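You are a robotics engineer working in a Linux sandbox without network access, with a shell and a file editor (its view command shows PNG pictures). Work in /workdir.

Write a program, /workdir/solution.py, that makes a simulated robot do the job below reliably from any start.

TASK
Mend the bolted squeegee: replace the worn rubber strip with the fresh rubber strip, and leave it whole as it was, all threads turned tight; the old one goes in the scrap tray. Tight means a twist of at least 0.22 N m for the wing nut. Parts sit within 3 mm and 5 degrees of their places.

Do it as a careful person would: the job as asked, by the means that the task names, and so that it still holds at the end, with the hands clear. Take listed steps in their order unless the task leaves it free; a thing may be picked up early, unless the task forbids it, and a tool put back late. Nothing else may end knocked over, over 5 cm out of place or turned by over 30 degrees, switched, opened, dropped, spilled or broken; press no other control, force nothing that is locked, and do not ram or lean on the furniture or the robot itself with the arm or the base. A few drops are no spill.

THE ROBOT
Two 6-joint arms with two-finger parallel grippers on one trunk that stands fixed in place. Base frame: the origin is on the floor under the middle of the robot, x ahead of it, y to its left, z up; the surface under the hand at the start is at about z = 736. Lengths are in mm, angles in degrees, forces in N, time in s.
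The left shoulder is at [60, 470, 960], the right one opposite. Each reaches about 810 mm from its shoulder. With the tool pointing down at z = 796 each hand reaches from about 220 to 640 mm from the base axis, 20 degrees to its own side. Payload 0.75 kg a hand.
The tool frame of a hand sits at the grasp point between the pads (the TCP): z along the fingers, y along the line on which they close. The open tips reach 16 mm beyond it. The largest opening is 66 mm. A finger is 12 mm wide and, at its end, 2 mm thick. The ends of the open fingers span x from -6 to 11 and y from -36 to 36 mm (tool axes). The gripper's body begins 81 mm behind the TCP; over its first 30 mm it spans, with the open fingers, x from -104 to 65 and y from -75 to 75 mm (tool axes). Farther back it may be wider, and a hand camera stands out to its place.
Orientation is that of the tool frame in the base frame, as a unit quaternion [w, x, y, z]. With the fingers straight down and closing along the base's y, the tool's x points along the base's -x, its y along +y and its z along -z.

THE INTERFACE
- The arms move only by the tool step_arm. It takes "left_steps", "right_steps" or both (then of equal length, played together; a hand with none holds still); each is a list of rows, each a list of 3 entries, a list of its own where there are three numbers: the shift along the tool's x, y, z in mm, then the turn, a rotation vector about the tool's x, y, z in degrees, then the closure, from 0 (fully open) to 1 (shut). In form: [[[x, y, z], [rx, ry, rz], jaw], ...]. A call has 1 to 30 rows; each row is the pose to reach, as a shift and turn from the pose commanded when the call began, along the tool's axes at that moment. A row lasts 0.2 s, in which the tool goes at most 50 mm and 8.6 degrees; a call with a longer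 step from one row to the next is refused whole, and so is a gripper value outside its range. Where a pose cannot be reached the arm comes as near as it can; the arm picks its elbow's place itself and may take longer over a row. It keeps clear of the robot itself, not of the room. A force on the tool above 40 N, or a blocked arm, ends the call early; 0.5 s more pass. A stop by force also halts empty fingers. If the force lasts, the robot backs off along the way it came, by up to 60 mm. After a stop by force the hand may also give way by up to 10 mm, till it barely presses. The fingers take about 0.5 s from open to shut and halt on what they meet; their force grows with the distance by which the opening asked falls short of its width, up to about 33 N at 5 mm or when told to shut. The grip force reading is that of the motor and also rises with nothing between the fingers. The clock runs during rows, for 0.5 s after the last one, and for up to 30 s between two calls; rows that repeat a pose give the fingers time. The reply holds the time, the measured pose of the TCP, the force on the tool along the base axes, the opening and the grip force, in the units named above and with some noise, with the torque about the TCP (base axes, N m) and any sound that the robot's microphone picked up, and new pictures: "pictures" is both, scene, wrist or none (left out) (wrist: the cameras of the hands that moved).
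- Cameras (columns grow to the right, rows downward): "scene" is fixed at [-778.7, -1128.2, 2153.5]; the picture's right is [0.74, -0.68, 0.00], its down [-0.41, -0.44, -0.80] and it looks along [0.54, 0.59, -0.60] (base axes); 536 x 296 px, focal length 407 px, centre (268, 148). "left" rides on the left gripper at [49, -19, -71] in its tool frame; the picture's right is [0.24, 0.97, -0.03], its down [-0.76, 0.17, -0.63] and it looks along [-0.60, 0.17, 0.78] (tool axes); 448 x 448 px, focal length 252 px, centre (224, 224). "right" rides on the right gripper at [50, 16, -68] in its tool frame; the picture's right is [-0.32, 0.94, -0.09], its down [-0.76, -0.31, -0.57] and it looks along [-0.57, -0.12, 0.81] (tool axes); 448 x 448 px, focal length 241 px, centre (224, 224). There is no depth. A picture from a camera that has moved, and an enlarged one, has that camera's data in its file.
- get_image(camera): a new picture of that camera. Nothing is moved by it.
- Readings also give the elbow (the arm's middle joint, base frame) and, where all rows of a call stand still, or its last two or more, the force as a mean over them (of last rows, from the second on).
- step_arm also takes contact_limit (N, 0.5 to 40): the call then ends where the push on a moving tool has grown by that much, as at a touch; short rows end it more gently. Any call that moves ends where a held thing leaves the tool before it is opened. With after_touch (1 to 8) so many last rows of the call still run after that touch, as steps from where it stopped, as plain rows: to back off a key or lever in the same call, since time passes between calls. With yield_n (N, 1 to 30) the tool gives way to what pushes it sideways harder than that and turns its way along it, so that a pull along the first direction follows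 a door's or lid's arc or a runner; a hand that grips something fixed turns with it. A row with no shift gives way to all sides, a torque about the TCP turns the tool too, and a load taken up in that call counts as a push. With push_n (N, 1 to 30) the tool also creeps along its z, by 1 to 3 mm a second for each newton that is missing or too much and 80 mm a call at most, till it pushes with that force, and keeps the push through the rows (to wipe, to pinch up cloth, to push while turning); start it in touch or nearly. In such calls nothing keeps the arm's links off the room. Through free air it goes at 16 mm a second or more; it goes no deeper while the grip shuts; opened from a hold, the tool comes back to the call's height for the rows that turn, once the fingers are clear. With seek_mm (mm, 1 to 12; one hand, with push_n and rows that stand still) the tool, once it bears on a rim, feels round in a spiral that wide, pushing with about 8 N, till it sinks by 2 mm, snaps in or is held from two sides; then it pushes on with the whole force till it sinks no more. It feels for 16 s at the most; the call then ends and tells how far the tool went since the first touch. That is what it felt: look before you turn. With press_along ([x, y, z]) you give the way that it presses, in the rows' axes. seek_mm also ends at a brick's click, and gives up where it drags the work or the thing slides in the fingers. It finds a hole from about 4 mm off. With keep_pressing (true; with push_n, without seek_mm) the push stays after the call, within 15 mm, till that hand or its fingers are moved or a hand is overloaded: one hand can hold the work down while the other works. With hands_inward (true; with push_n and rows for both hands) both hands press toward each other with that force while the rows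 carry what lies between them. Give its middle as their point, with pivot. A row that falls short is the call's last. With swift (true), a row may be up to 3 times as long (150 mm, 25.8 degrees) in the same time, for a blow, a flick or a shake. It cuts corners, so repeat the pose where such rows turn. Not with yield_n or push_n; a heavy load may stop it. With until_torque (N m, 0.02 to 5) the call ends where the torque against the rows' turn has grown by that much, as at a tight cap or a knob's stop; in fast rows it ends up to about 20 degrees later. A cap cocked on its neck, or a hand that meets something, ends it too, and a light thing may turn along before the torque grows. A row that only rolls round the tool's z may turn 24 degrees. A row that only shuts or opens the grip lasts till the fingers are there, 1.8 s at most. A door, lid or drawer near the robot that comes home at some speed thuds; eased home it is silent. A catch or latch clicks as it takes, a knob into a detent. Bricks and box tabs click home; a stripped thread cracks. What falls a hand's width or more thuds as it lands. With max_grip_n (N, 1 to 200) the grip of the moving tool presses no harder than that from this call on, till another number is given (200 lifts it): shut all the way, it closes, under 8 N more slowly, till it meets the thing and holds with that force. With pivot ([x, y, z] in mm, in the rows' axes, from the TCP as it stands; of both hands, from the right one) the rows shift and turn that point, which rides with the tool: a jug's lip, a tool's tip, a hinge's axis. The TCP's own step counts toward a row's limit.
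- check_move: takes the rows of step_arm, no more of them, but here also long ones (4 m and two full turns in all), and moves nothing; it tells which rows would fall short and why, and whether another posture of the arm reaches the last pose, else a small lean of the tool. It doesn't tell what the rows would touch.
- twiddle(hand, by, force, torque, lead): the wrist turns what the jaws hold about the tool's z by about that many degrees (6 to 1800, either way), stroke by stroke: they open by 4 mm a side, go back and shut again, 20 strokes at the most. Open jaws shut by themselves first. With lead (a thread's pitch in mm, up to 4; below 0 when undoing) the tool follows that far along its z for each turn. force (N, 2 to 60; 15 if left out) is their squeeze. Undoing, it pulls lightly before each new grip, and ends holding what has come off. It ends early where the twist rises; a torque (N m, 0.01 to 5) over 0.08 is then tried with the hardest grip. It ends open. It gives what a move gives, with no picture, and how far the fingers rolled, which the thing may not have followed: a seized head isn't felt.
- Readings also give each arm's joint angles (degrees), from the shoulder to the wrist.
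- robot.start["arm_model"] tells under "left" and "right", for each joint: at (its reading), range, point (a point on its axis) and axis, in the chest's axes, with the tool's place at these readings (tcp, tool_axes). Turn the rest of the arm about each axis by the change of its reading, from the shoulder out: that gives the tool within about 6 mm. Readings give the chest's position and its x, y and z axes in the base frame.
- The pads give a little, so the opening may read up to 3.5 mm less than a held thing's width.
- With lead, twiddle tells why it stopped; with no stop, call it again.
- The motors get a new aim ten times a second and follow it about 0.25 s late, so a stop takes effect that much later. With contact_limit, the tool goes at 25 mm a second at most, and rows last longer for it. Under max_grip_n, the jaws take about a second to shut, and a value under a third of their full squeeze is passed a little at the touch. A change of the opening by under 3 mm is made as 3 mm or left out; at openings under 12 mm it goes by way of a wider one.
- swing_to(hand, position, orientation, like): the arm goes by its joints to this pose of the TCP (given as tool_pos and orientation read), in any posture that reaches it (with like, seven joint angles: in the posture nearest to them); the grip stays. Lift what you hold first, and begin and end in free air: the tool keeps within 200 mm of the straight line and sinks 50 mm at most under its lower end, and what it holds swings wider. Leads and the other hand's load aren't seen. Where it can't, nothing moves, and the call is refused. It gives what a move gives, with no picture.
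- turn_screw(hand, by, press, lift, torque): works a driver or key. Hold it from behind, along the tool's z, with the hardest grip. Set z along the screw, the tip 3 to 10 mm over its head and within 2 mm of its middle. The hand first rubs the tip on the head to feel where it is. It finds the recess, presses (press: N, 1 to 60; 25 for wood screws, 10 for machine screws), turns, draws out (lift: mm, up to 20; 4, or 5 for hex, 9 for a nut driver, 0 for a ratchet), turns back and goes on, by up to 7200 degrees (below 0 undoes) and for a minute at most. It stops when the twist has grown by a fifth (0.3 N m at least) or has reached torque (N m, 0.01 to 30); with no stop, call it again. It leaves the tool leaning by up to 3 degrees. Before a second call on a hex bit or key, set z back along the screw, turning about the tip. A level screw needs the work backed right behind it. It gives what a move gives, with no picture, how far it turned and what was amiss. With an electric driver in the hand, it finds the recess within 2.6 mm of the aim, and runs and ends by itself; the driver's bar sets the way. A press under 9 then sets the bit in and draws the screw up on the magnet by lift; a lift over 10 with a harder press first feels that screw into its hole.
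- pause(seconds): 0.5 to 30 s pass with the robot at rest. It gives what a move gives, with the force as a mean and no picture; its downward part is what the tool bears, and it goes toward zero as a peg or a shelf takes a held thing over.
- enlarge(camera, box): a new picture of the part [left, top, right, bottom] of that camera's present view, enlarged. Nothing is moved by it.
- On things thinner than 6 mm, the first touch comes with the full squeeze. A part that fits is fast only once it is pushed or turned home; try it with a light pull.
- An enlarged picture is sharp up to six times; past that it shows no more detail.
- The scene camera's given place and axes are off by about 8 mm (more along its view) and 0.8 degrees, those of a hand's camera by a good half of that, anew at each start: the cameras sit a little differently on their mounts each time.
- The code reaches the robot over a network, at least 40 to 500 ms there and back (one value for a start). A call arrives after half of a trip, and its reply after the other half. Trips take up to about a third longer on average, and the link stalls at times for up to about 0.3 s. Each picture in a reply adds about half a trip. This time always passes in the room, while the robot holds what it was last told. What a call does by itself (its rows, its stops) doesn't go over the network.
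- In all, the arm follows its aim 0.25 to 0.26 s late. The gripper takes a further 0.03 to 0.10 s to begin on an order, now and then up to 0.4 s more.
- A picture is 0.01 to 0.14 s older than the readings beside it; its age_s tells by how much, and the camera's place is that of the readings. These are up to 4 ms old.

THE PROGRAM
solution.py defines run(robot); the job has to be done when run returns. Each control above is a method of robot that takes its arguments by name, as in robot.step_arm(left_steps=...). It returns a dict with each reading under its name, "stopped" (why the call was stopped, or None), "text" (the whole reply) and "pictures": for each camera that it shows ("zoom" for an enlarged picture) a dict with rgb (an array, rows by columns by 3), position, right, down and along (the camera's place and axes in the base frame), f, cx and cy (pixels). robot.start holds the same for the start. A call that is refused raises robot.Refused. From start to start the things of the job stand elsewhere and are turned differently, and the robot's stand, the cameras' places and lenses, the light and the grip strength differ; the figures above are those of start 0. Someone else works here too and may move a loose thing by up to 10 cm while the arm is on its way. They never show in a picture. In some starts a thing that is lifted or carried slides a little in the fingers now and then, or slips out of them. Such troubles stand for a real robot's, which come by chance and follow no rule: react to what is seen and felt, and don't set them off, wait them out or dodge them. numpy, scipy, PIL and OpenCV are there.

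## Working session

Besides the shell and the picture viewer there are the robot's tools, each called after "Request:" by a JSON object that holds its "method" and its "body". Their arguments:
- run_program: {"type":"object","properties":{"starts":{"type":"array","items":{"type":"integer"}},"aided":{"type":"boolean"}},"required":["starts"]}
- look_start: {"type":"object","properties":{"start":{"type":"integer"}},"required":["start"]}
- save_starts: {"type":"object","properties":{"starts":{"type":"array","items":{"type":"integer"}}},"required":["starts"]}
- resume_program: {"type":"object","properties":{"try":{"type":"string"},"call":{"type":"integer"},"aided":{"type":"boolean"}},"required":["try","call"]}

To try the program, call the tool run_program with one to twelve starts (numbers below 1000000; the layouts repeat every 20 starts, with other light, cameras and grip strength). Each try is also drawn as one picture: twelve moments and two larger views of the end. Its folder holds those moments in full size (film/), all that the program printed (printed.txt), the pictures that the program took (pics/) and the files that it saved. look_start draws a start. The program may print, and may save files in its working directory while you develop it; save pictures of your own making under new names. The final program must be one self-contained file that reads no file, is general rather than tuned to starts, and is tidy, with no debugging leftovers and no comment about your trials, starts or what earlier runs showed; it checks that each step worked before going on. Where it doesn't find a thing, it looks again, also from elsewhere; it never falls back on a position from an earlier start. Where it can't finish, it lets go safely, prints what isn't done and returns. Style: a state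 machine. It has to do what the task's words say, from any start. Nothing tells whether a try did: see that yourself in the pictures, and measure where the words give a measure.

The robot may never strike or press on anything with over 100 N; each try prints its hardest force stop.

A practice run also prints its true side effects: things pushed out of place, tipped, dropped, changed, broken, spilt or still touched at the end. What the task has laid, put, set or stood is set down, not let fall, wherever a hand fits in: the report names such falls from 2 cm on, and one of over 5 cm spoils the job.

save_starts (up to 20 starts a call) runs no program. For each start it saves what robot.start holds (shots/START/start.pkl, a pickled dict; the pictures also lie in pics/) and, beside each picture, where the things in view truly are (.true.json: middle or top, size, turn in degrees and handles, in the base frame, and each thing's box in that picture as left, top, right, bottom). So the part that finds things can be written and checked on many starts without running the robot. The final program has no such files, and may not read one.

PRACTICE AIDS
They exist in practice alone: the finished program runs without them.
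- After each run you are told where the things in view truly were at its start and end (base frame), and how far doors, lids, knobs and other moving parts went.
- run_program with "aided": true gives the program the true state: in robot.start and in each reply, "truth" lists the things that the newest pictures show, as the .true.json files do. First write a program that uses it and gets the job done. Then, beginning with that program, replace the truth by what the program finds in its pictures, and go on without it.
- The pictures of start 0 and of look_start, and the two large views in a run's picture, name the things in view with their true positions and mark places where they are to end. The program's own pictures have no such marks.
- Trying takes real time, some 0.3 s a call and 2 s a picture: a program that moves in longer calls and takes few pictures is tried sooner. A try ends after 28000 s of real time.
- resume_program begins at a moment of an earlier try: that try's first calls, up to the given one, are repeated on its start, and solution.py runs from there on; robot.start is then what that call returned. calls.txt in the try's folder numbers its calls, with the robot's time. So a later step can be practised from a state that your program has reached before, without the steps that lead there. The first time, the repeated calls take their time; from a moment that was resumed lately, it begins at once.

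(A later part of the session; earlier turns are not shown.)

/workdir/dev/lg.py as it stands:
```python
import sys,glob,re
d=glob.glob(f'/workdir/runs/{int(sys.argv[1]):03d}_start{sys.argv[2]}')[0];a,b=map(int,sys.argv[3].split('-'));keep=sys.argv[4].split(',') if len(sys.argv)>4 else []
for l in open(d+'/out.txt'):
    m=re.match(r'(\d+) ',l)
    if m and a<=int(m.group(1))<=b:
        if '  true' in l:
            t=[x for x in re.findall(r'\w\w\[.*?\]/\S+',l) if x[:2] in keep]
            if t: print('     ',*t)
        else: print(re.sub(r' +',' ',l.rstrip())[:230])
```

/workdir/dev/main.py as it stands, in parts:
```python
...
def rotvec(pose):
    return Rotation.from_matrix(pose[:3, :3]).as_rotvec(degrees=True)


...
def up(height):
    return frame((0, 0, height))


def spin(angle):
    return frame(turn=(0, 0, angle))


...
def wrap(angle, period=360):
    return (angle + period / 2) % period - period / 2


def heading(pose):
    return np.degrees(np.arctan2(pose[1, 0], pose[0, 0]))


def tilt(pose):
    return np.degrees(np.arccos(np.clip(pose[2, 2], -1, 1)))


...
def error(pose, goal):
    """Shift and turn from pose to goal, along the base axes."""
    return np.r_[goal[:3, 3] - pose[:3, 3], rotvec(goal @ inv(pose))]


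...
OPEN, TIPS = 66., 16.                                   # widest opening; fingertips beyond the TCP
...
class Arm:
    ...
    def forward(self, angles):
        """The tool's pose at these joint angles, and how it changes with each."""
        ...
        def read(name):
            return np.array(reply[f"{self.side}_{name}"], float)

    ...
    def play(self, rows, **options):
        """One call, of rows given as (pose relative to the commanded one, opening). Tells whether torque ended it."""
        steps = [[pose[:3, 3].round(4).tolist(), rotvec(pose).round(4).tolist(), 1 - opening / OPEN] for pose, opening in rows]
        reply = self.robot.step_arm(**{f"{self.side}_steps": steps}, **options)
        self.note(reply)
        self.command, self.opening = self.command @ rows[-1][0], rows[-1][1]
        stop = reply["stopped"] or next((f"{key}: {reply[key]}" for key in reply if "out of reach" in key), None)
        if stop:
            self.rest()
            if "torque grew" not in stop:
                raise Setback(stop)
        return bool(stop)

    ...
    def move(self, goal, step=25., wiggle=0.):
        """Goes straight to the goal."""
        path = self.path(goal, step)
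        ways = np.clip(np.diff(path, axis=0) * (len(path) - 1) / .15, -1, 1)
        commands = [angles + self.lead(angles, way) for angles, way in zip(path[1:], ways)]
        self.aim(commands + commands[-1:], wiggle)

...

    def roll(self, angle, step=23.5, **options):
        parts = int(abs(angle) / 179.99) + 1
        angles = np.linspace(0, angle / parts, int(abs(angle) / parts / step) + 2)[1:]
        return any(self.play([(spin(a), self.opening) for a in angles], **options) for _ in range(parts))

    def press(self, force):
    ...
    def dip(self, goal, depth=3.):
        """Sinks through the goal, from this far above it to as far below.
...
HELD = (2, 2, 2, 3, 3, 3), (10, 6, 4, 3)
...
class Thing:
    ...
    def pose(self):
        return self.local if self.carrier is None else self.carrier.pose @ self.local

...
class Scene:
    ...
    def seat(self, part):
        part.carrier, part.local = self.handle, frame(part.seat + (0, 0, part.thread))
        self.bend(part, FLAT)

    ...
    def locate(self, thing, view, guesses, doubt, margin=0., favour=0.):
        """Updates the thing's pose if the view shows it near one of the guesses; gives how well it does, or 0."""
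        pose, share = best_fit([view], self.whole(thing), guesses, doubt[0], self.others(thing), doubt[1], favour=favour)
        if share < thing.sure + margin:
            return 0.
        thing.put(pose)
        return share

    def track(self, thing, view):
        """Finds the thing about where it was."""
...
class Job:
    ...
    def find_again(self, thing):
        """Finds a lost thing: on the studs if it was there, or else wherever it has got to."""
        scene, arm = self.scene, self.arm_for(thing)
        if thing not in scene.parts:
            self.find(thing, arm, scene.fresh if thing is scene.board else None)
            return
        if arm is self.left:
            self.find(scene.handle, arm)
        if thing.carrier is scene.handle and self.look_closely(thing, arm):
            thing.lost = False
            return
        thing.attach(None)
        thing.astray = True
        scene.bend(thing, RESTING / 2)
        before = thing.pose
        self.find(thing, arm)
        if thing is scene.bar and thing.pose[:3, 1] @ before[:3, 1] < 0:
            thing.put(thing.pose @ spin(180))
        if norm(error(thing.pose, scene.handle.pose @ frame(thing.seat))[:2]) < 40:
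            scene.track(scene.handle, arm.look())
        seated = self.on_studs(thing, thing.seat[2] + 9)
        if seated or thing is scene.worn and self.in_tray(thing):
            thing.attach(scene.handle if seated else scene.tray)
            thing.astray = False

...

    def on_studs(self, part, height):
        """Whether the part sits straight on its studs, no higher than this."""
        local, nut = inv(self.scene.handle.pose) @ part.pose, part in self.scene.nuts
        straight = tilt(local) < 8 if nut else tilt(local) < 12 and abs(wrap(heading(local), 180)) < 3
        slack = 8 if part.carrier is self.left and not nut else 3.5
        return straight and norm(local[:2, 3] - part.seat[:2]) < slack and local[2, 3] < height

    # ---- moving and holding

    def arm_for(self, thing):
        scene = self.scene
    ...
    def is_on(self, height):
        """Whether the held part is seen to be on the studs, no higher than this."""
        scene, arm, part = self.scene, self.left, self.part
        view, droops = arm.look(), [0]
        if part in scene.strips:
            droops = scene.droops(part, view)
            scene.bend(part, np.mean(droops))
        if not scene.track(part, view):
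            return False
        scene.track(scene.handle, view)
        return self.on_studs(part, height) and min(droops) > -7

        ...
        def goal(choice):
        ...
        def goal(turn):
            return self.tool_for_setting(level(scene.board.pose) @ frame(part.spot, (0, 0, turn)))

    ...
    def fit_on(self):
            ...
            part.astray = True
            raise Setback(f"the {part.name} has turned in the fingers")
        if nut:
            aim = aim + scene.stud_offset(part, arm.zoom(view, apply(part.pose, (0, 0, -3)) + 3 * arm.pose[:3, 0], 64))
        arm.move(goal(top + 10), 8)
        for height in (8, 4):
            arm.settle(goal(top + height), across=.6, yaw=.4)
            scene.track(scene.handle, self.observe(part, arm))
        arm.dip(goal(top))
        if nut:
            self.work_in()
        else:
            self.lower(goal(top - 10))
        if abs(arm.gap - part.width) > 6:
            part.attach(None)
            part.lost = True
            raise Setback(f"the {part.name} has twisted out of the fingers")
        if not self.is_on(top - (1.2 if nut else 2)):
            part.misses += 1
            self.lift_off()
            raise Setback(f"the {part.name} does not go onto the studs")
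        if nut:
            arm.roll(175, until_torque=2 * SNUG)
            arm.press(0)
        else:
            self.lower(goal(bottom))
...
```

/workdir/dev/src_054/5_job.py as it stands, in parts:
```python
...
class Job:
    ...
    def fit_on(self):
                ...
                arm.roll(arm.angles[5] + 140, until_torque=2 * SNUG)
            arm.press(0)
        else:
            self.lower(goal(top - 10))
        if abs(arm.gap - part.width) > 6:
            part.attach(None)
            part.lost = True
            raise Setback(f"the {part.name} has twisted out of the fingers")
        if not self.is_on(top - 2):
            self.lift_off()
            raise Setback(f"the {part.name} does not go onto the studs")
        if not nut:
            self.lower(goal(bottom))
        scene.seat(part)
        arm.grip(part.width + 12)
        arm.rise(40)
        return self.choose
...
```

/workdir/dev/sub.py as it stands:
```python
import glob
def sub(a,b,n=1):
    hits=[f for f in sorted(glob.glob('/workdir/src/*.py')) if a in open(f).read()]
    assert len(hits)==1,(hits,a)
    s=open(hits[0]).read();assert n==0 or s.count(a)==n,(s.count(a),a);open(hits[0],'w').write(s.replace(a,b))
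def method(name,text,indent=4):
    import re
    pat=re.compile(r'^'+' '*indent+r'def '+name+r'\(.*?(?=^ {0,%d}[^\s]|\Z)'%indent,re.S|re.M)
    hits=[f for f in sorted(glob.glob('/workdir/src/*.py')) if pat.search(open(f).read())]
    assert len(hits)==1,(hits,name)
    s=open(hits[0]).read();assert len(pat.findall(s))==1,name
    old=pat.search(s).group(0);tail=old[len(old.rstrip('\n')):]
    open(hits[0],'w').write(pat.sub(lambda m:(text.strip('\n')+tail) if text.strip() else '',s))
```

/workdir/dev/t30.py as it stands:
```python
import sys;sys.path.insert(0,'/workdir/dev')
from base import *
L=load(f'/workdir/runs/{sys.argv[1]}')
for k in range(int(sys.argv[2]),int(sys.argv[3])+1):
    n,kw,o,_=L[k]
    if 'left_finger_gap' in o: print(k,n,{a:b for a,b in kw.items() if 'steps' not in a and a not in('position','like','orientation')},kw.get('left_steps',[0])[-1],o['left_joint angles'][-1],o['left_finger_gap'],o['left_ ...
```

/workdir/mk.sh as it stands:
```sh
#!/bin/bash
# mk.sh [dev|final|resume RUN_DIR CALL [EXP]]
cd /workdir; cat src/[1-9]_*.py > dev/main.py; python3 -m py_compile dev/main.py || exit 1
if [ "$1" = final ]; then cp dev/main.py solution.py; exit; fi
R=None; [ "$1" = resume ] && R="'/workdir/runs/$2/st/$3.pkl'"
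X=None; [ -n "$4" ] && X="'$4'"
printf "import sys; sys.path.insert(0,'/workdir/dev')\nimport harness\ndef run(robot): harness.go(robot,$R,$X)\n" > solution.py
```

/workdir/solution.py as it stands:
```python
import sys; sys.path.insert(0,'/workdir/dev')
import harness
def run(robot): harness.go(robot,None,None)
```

```bash
cd /workdir; cat > dev/p1.py <<'E'
from sub import *
method('on_studs','''
    def on_studs(self, part, height):
        """Whether the part sits straight on its studs, no higher than this."""
        local, held = inv(self.scene.handle.pose) @ part.pose, part.carrier is self.left
        if part in self.scene.nuts:
            straight, slack = tilt(local) < (2.8 if held else 8), 3.5
        else:
            straight, slack = tilt(local) < 12 and abs(wrap(heading(local), 180)) < 3, 8 if held else 3.5
        return straight and norm(local[:2, 3] - part.seat[:2]) < slack and local[2, 3] < height
''')
sub('''        if not scene.track(part, view):
            return False
        scene.track(scene.handle, view)
''','''        if not (scene.track(part, view) if part in scene.nuts else scene.locate(part, view, [part.pose], HELD)):
            return False
        scene.track(scene.handle, view)
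''')
sub('if not self.is_on(top - (1.2 if nut else 2)):','if not self.is_on(top - 2):')
sub('arm.dip(goal(top))','arm.dip(goal(top - 1))')
sub('''        steps = [[pose[:3, 3].round(4).tolist(), rotvec(pose).round(4).tolist(), 1 - opening / OPEN] for pose, opening in rows]
''','''        turns = np.unwrap([rotvec(pose) for pose, _ in rows], period=360, axis=0).round(4).tolist()
        steps = [[pose[:3, 3].round(4).tolist(), turn, 1 - opening / OPEN] for (pose, opening), turn in zip(rows, turns)]
''')
method('roll','''
    def roll(self, angle, step=23.5, **options):
        angles = np.linspace(0, angle, int(abs(angle) / step) + 2)[1:]
        return self.play([(spin(a), self.opening) for a in angles], **options)
''')
E
cd dev && python3 p1.py; cd ..; grep -n "STATE" runs/058_start133/out.txt | head -5; cat > dev/ex10.py <<'E'
from main import *
def go(j,R):
    a=j.left;w=a.angles[5];print('w',w)
    a.move(up(30)@a.pose)
    a.roll(w-110);a.roll(195,until_torque=.2);a.roll(-195);a.roll(180);a.roll(-180);a.roll(240);print(error(a.command,a.forward(a.angles)[0]))
E
```

```text
1:2 === STATE survey None
38:25 === STATE survey_tray None
67:45 === STATE slide_home wing nut
83:57 === STATE unscrew wing nut
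221:168 === STATE park wing nut
```

```bash
cd /workdir; ./mk.sh resume 058_start133 25 ex10; cat solution.py
```

```text
import sys; sys.path.insert(0,'/workdir/dev')
import harness
def run(robot): harness.go(robot,'/workdir/runs/058_start133/st/25.pkl','ex10')
```

Request:
{"method": "resume_program", "body": {"try": "058_start133", "call": 25, "aided": true}}

```text
start 133: the program ran to its end; ended at 48 s after 7 calls; force stops 0; side effects: none; picture: runs/059_start133/film.png
truly, at the start (base frame, mm): bolted squeegee middle [456.0, 86.0, 760.0], turned -68.0 degrees; fresh rubber strip middle [415.0, 407.0, 762.0], turned -86.0 degrees; clamp bar middle [427.0, 74.0, 765.0], turned -68.0 degrees; wing nut middle [400.0, 142.0, 781.0], turned -72.0 degrees; wing nut middle [427.0, 74.0, 781.0], turned 22.0 degrees; wing nut middle [454.0, 7.0, 781.0], turned -145.0 degrees; worn rubber strip middle [415.0, 70.0, 757.0], turned -68.0 degrees; scrap top [528.0, -178.0, 743.0], turned -95.0 degrees; scrap tray middle [528.0, -178.0, 754.0], turned -95.0 degrees; squeegee parts board middle [524.0, 413.0, 750.0], turned -86.0 degrees
truly, at the end (base frame, mm): bolted squeegee middle [456.0, 86.0, 760.0], turned -68.0 degrees; fresh rubber strip middle [415.0, 407.0, 762.0], turned -86.0 degrees; clamp bar middle [427.0, 74.0, 765.0], turned -68.0 degrees; wing nut middle [400.0, 142.0, 781.0], turned -72.0 degrees; wing nut middle [427.0, 74.0, 781.0], turned 22.0 degrees; wing nut middle [454.0, 7.0, 781.0], turned -145.0 degrees; worn rubber strip middle [415.0, 70.0, 757.0], turned -68.0 degrees; scrap top [528.0, -178.0, 743.0], turned -95.0 degrees; squeegee parts board middle [524.0, 413.0, 750.0], turned -86.0 degrees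; scrap tray middle [528.0, -178.0, 754.0], turned -95.0 degrees
[ -5.6   0.5 -12.6   0.1   2.2  -0.1]
```

```bash
cd /workdir; cat runs/059*/out.txt | cut -c1-250
```

```text
w -69.99496952054905
26 l move [407.6 448.2 861.6] err [ 0.1 -0.4  0.2 -0.2 -0.1  0.1] q5 -70
27 roll -180 q5 109  [407.7 448.2 861.6] 65.9
28 roll 195 q5 -85  [407.8 447.4 862.7] 65.9
29 roll -195 q5 110  [409.  448.  863.4] 65.9
30 roll 180 q5 -70  [409.3 447.7 863.9] 65.9
31 roll -180 q5 109  [409.1 447.8 863.9] 65.9
32 roll 240 q5 -131  [409.2 447.8 863.9] 65.9
[ -5.6   0.5 -12.6   0.1   2.2  -0.1]
END cpu 0.03667033599999997
```

```bash
cd /workdir; cat dev/tq.py | head -30; python3 dev/tq.py 58 | cut -c1-220 | head -60; cat dev/snd.py
```

```text
import sys,glob; sys.path.insert(0,'/workdir/dev')
from show import *
for d in sorted(glob.glob(f'/workdir/runs/{int(sys.argv[1]):03d}_start*')):
    L=load(d);out=[]
    def tr(i,step,p):
        while 'truth' not in L[i][2] or L[i][0]!='get_image': i+=step
        T=L[i][2]['truth'];b=[x for x in T if x['name'].startswith('bo')][0];n=min([x for x in T if x['name'].startswith('wi')],key=lambda x:np.hypot(x['centre'][0]-p[0],x['centre'][1]-p[1]))
        return b['yaw'],n['yaw']-b['yaw']
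    for i,(n,kw,o,t) in enumerate(L):
        if n=='step_arm' and .2<kw.get('until_torque',0)<.7 and kw['left_steps'][-1][1][2]>0:
            p=L[i-1][2];a=tr(i,-1,o['left_tool_pos']);b=tr(i,1,o['left_tool_pos']);w=lambda x:(x+180)%360-180
            out.append('%d T%.2f>%.2f q%d nut%d sq%d Fz%d'%(i,p['left_wrist_torque'][2],o['left_wrist_torque'][2],p['left_joint angles'][-1]-o['left_joint angles'][-1],w(a[1]-b[1]),w(a[0]-b[0]),o['left_ft_force'][2]))
            last=o['text']
    print(d[-2:],' | '.join(out))
print(last)
import sys,glob,collections; sys.path.insert(0,'/workdir/dev')
from base import load
for r in sys.argv[1:]:
  for d in sorted(glob.glob(f'/workdir/runs/{int(r):03d}_start*')):
    out=collections.defaultdict(list)
    for i,(n,kw,o,t) in enumerate(load(d)):
        for l in o.get('text','').splitlines():
            if not l.startswith(('left','right','chest','t:','truth','picture','stopped in row','arm_model')): out[l[:50]].append(i)
    print(d[-11:],{k:v[:5] for k,v in list(out.items())[:8]})Traceback (most recent call last):
  File "/workdir/dev/tq.py", line 11, in <module>
    p=L[i-1][2];a=tr(i,-1,o['left_tool_pos']);b=tr(i,1,o['left_tool_pos']);w=lambda x:(x+180)%360-180
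                  ~~^^^^^^^^^^^^^^^^^^^^^^^^^
  File "/workdir/dev/tq.py", line 7, in tr
    T=L[i][2]['truth'];b=[x for x in T if x['name'].startswith('bo')][0];n=min([x for x in T if x['name'].startswith('wi')],key=lambda x:np.hypot(x['centre'][0]-p[0],x['centre'][1]-p[1]))
                         ~~~~~~~~~~~~~~~~~~~~~~~~~~~~~~~~~~~~~~~~~~~~^^^
IndexError: list index out of range
```

```bash
cd /workdir; python3 - <<'E'
s=open('dev/tq.py').read()
s=s.replace("while 'truth' not in L[i][2] or L[i][0]!='get_image': i+=step","while 'truth' not in L[i][2] or L[i][0]!='get_image': i+=step\n        if not {'bo','wi'}<={x['name'][:2] for x in L[i][2]['truth']}: return 0,0")
open('dev/tq.py','w').write(s)
E
python3 dev/tq.py 58 | cut -c1-220 | head -14; python3 dev/snd.py 58 | cut -c1-250; grep -n "true" runs/058_start111/out.txt | awk 'NF<4' | head -3; python3 dev/lg.py 58 111 940-1000 wi,bo | cut -c1-150 | grep -v move
```

```text
11 957 T0.02>0.40 q43 nut0 sq0 Fz11 | 978 T-0.02>0.05 q4 nut0 sq0 Fz3 | 1155 T0.02>0.13 q22 nut0 sq0 Fz0 | 1334 T0.00>0.02 q30 nut0 sq0 Fz2
22 928 T0.05>0.06 q36 nut34 sq1 Fz2 | 1129 T0.08>-0.05 q30 nut28 sq2 Fz3 | 1319 T0.05>0.08 q24 nut25 sq0 Fz2
29 937 T0.06>0.04 q11 nut10 sq1 Fz1 | 1110 T0.09>-0.10 q36 nut34 sq2 Fz4 | 1290 T0.09>0.02 q26 nut24 sq2 Fz3
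30 912 T-0.01>0.01 q8 nut8 sq0 Fz2 | 1127 T0.03>0.15 q9 nut7 sq1 Fz1 | 1321 T0.07>0.04 q28 nut28 sq0 Fz2
31 945 T0.00>0.45 q42 nut43 sq2 Fz12 | 965 T0.02>-0.01 q10 nut6 sq5 Fz4 | 1145 T-0.03>0.04 q38 nut35 sq5 Fz0 | 1322 T0.05>-0.01 q36 nut37 sq1 Fz2
32 861 T0.11>0.48 q43 nut41 sq0 Fz13 | 883 T0.06>-0.02 q4 nut4 sq0 Fz2 | 1053 T0.03>0.04 q22 nut21 sq0 Fz4 | 1239 T0.08>-0.10 q24 nut24 sq0 Fz0
33 818 T0.01>0.07 q29 nut28 sq1 Fz3 | 978 T-0.03>0.05 q13 nut11 sq1 Fz2 | 1135 T0.02>0.05 q27 nut27 sq0 Fz2
35 939 T-0.02>0.15 q37 nut36 sq1 Fz0 | 1306 T-0.02>0.10 q28 nut25 sq4 Fz2 | 1511 T0.06>0.14 q28 nut27 sq1 Fz2
36 890 T0.11>0.08 q2 nut2 sq0 Fz3 | 1079 T0.04>0.04 q22 nut21 sq1 Fz0 | 1248 T0.09>-0.01 q23 nut21 sq1 Fz1
38 937 T-0.02>0.05 q28 nut27 sq2 Fz3 | 1126 T0.02>0.09 q25 nut22 sq2 Fz1 | 1334 T0.00>0.12 q11 nut10 sq1 Fz3
39 955 T-0.05>-0.05 q29 nut27 sq1 Fz2 | 1102 T-0.05>-0.01 q15 nut15 sq0 Fz2 | 1261 T-0.14>0.04 q12 nut11 sq0 Fz2
45 767 T0.07>0.07 q35 nut34 sq2 Fz1 | 917 T0.09>0.54 q43 nut38 sq4 Fz13 | 958 T0.03>0.16 q13 nut3 sq11 Fz3 | 1124 T-0.01>-0.03 q35 nut35 sq1 Fz3
t: 1742.2
left_tool_pos: [368.8, 134.1, 799.3]
58_start111 {'taken': [5, 7, 10, 12, 14], '4.00 times; it has an f, cx and cy of its own': [8, 9, 30, 31], '3.50 times; it has an f, cx and cy of its own': [810, 1003, 1192]}
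58_start122 {'taken': [5, 7, 10, 12, 14], '4.00 times; it has an f, cx and cy of its own': [8, 9, 32, 33], '3.50 times; it has an f, cx and cy of its own': [752, 950, 1151]}
58_start129 {'taken': [5, 7, 9, 11, 13], '4.00 times; it has an f, cx and cy of its own': [16, 17, 42, 43], '3.50 times; it has an f, cx and cy of its own': [721, 766, 960, 1131]}
58_start130 {'taken': [5, 7, 10, 12, 14], '4.00 times; it has an f, cx and cy of its own': [8, 9, 30, 31], '3.50 times; it has an f, cx and cy of its own': [731, 934, 962, 1150]}
58_start131 {'taken': [5, 7, 10, 12, 14], '4.00 times; it has an f, cx and cy of its own': [8, 9, 30, 31], '3.50 times; it has an f, cx and cy of its own': [784, 991, 1168]}
58_start132 {'taken': [5, 7, 10, 12, 14], '4.00 times; it has an f, cx and cy of its own': [8, 9, 36, 37], '3.50 times; it has an f, cx and cy of its own': [694, 905, 1075], 'stops so far: 1, the hardest at 40 N': [743, 744, 745, 746, 747]}
58_start133 {'taken': [5, 7, 10, 12, 14], '4.00 times; it has an f, cx and cy of its own': [8, 9, 30, 31], '3.50 times; it has an f, cx and cy of its own': [658, 840, 1000], '1.40 times; it has an f, cx and cy of its own': [768]}
58_start135 {'taken': [5, 7, 10, 12, 14], '4.00 times; it has an f, cx and cy of its own': [8, 9, 36, 37], '3.50 times; it has an f, cx and cy of its own': [717, 750, 787, 964, 1104], '1.40 times; it has an f, cx and cy of its own': [989, 1035]}
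58_start136 {'taken': [5, 7, 9, 11, 13], '4.00 times; it has an f, cx and cy of its own': [14, 15, 65, 66], '3.50 times; it has an f, cx and cy of its own': [738, 913, 1101]}
58_start138 {'taken': [5, 7, 10, 12, 14], '4.00 times; it has an f, cx and cy of its own': [8, 9, 30, 31], '3.50 times; it has an f, cx and cy of its own': [763, 960, 1148]}
58_start139 {'taken': [5, 7, 9, 12, 14], '4.00 times; it has an f, cx and cy of its own': [10, 11, 38, 39], '1.40 times; it has an f, cx and cy of its own': [685], '3.50 times; it has an f, cx and cy of its own': [822, 978, 1124]}
58_start145 {'taken': [5, 7, 10, 12, 14], '4.00 times; it has an f, cx and cy of its own': [8, 9, 34, 35], '3.50 times; it has an f, cx and cy of its own': [629, 791, 981]}
770:633     true 
776:637     true 
780:640     true 
940 roll 179 q5 57 STOP [375.3 101.9 797.2] 31.2
941 press 0 [375.3 101.9 797.2]
942 l grip 44 44.0
943 roll -49 q5 105 [374.8 102.3 797.2] 44.0
944 SEE squeegee 0.93 [375.2 101.3 745.8] h 16.9 d [-0.1 -0.2 0.1 -0.2 -0.1 -0.1]
944 SEE wing nut 0.87 [375.7 101.8 773.2] h 10.1 d [ 0.5 0.4 -0.4 0. -0. -7.8] loc [ 0.6 0.2 27.4]
944 === STATE tighten wing nut
946 SEE squeegee 0.92 [375.3 101.5 745.9] h 17.4 d [-0.5 -0.2 0.1 -0.2 -0.3 0.5]
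946 SEE wing nut 0.82 [375.8 101.9 773.1] h 11.4 d [ 0.7 0.2 -0.2 0. -0. 0.8] loc [ 0.7 0. 27.3]
949 SEE squeegee 0.91 [375.2 101.1 745.7] h 17.4 d [-0.8 -0.6 -0.2 -0.2 -0.1 -0. ]
949 SEE wing nut 0.88 [375.7 101.8 772.8] h 10.7 d [ 0.6 0.6 -0.1 -0. -0. -0.7] loc [ 0.7 0.4 27.1]
951 l settle 2 [-0.6 -0.3 0.1 -0.3 0.1 0. ]
952 roll -16 q5 116 [375.8 101.4 796.7] 44.0
954 l settle 2 [-0.5 -0.4 0.2 -0.8 0.3 -0.1]
955 l grip 0 12.2
956 press 9.0 [376.8 104.3 795.6]
957 roll 45 q5 74 [376.9 104.1 795.5] 12.4
958 press 0 [376.9 104.1 795.6]
959 l grip 44 44.2
961 SEE squeegee 0.91 [373.8 102.4 745.6] h 16.5 d [-1.9 0.7 -0.1 0. -0.4 -0.9]
961 SEE wing nut 0.88 [374.3 103.1 773. ] h -33.2 d [ 0.6 0.7 0.3 0. 0. -3. ] loc [ 0.8 0.5 27.4]
961 !!! SETBACK tighten the wing nut is not yet tight
961 === STATE recover wing nut
963 r grip 53 52.2
966 l grip 53 53.2
967 === STATE tighten wing nut
969 SEE squeegee 0.97 [373.8 103.3 745.4] h 16.6 d [-0.7 0.2 -0.1 0. -0.4 0. ]
969 SEE wing nut 0.87 [374. 103.6 773.1] h -32.7 d [ 0.4 0.3 0.3 0. -0. 0.5] loc [ 0.5 0.2 27.7]
972 SEE squeegee 0.94 [373.8 103.2 745.5] h 16.5 d [-0.4 -0.4 0.1 0. -0.5 -0. ]
972 SEE wing nut 0.86 [374. 103.6 773.2] h -32.9 d [ 0.4 0.4 0. 0. -0. -0.2] loc [ 0.5 0.3 27.6]
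973 l settle 1 [-0.7 -0.1 0.9 0.1 0.3 -0. ]
974 roll -42 q5 72 [374. 103.5 796.2] 44.2
975 l settle 1 [ 0.4 -0.1 -0. -0.1 0.5 -0.2]
976 l grip 0 12.2
977 press 9.0 [375.7 104.3 796. ]
979 roll 45 q5 69 STOP [375.9 104.5 796.1] 12.4
980 press 0 [375.8 104.6 796.1]
981 l grip 44 44.2
983 SEE squeegee 0.89 [373. 103.6 745.6] h 13.3 d [-1.2 -0.1 0.1 0. -0.4 -3.2]
983 SEE wing nut 0.86 [373.3 104. 773.3] h -37.1 d [ 0.5 0.4 0. -0. 0. -1. ] loc [ 0.6 0.3 27.7]
983 === STATE pick wing nut
987 SEE wing nut 0.89 [587.7 485.5 753.6] h 178.0 d [ 0. -0. -0. -0. 0. -0.1]
990 SEE wing nut 0.91 [588.1 485.3 754.1] h 178.8 d [ 0.4 -0.2 0.5 0. 0. 0.7]
994 l settle 4 [ 0.3 0.2 0.2 -0. 0. -0.1]
995 l grip 0 31.2
997 SEE wing nut 0.86 [588.3 485.8 779.2] h 178.4 d [ 0.8 0.5 0.2 -0.3 1.1 -0.5] loc [-0.3 0.7 25.4]
997 === STATE fit_on wing nut
```

```bash
cd /workdir; python3 dev/t30.py 058_start136 866 893 | cut -c1-260 | grep -v "swing_to"; python3 dev/lg.py 58 136 862-895 wi,bo | cut -c1-150 | grep -v move | grep "wi\["
```

```text
866 step_arm {} [[0.1926, 6.6618, -8.9066], [-1.8141, -0.1964, -0.7211], 1.0] -82.0 35.4 33.0 [-1.4, 0.5, -0.6] [-0.01, -0.08, -0.15] None
867 step_arm {'max_grip_n': 200} [[0.0, 0.0, 0.0], [0.0, 0.0, 0.0], np.float64(0.2646987261777586)] -81.4 48.3 0.1 [0.5, -0.5, -2.0] [-0.14, -0.08, 0.02] None
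868 step_arm {} [[0.0, 0.0, 0.0], [-0.0, -0.0, -179.3568], np.float64(0.2646987261777586)] 96.6 48.3 0.0 [1.5, -1.8, -1.4] [0.06, -0.04, -0.08] None
870 step_arm {'max_grip_n': 200} [[0.0, 0.0, 0.0], [0.0, 0.0, 0.0], 1.0] 97.9 35.4 33.2 [1.3, -0.7, -0.4] [-0.11, 0.02, 0.08] None
871 step_arm {} [[0.0675, 8.1367, 9.016], [-1.8652, -0.1045, 0.0744], 1.0] 98.0 35.4 33.6 [10.5, -7.4, 14.1] [0.14, 0.3, 0.06] None
872 step_arm {'until_torque': 0.06} [[0.0, 0.0, 0.0], [0.0, 0.0, 90.0178], 1.0] 42.5 35.4 33.6 [0.2, -0.8, 0.2] [-0.06, 0.02, -0.26] stopped in row 4 (left hand): the torque grew by the amount asked; the commanded pose is now the measured one
874 step_arm {} [[0.0069, -0.0006, 0.0031], [-0.0858, -0.0141, -0.1057], 1.0] 42.8 35.4 32.8 [-0.7, 2.8, 0.4] [-0.36, -0.04, -0.02] None
875 step_arm {'max_grip_n': 200} [[0.0, 0.0, 0.0], [0.0, 0.0, 0.0], np.float64(0.2646987261777586)] 43.1 48.3 0.2 [-0.8, 2.3, -1.9] [-0.25, -0.13, 0.03] None
876 step_arm {} [[0.0, 0.0, 0.0], [0.0, 0.0, -54.9305], np.float64(0.2646987261777586)] 97.3 48.3 0.0 [1.0, 0.1, -1.5] [0.11, 0.12, 0.05] None
878 step_arm {} [[-2.4314, -3.2778, -38.4259], [1.0691, -0.5443, -9.5393], np.float64(0.2646987261777586)] 106.9 48.3 0.0 [0.7, -0.1, -10.0] [-0.26, -0.21, 0.0] None
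880 step_arm {} [[-0.3356, 8.6627, 24.4355], [-2.2722, -0.434, 0.2263], np.float64(0.2646987261777586)] 107.3 48.3 0.1 [1.8, -1.3, 6.0] [0.31, 0.25, -0.01] None
881 step_arm {} [[1.9982, -0.2958, 19.8954], [-0.0863, 0.3058, 0.332], np.float64(0.2646987261777586)] 107.5 48.3 0.0 [0.3, 0.8, 5.8] [0.19, 0.27, 0.07] None
883 step_arm {} [[0.4042, -6.2288, -11.2918], [1.6683, 0.2198, -0.1883], np.float64(0.2646987261777586)] 107.2 48.3 0.1 [4.9, -4.8, -6.0] [0.24, 0.24, -0.02] None
884 step_arm {} [[-0.0498, -0.3203, -0.7298], [0.1508, -0.0011, -0.118], np.float64(0.2646987261777586)] 107.3 48.3 0.1 [4.0, -3.7, -6.2] [0.08, 0.12, 0.02] None
885 step_arm {} [[0.0, 0.0, 0.0], [0.0, 0.0, 7.3575], np.float64(0.2646987261777586)] 100.2 48.3 0.1 [0.4, -0.1, -6.4] [-0.15, -0.25, -0.04] None
886 step_arm {} [[-1.8734, 4.049, 9.4683], [-1.6467, -0.082, -0.0123], np.float64(0.2646987261777586)] 99.5 48.3 0.1 [-6.5, 5.6, 2.2] [-0.28, -0.2, 0.01] None
887 step_arm {} [[-0.0565, -1.7661, -3.7702], [0.7032, 0.0357, -0.1986], np.float64(0.2646987261777586)] 100.2 48.3 0.0 [2.8, -0.7, -2.2] [0.07, 0.07, 0.04] None
888 step_arm {'max_grip_n': 200} [[0.0, 0.0, 0.0], [0.0, 0.0, 0.0], 1.0] 100.7 13.9 33.0 [-1.3, 2.6, 0.1] [-0.31, -0.11, 0.11] None
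889 step_arm {} [[0.0375, 10.7799, 11.9967], [-2.6071, -0.3797, -0.3338], 1.0] 100.7 13.9 32.8 [8.5, -6.1, 17.2] [0.12, 0.22, 0.11] None
890 step_arm {'until_torque': 0.4} [[0.0, 0.0, 0.0], [0.0, 0.0, 45.0], 1.0] 98.3 13.9 32.7 [-0.1, 0.2, 3.0] [-0.21, -0.01, 0.08] stopped in row 3 (left hand): the torque grew by the amount asked; the commanded pose is now the measured one
892 step_arm {} [[-0.0017, -0.0028, -0.002], [0.0252, -0.0396, -0.0884], 1.0] 98.4 13.9 33.1 [-1.7, 2.6, 1.3] [-0.34, -0.22, 0.05] None
893 step_arm {'max_grip_n': 200} [[0.0, 0.0, 0.0], [0.0, 0.0, 0.0], np.float64(0.2646987261777586)] 98.7 49.0 0.0 [-1.3, 2.9, -1.8] [-0.19, -0.16, 0.01] None
      bo[338, 270, 767]/-68/0 wi[501, 643, 769]/-85/0 wi[308, 258, 788]/150/0 wi[517, 471, 769]/95/0
      bo[335, 276, 767]/-57/0 wi[501, 643, 769]/-85/0 wi[308, 259, 788]/94/0 wi[517, 471, 769]/95/0
      bo[335, 276, 767]/-57/0 wi[501, 643, 769]/-85/0 wi[308, 259, 788]/94/0 wi[517, 471, 769]/95/0
      bo[335, 276, 767]/-57/0 wi[501, 643, 769]/-85/0 wi[308, 259, 788]/94/0 wi[517, 471, 769]/95/0
      bo[335, 276, 767]/-57/0 wi[501, 643, 769]/-85/0 wi[307, 259, 788]/92/0 wi[517, 471, 769]/95/0
```

```bash
cd /workdir; ./mk.sh final; python3 -m pyflakes solution.py 2>&1 | head; wc -l solution.py; awk 'length>130' solution.py | wc -l; grep -n "print(\|open(\|truth\|pickle" solution.py; cp solution.py dev/final_060.py; cp -r src dev/src_060
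```

```text
python3.13: No module named pyflakes
1645 solution.py
2
1596:        print("Done: the fresh strip is clamped, the wing nuts are tight and the worn strip is in the scrap tray.")
1633:                print(f"Not done: the {part.name} is not", "in the scrap tray." if part is self.scene.worn else "fast in its place.")
1643:            print(f"Setback in {state.__name__}: {trouble}")
```

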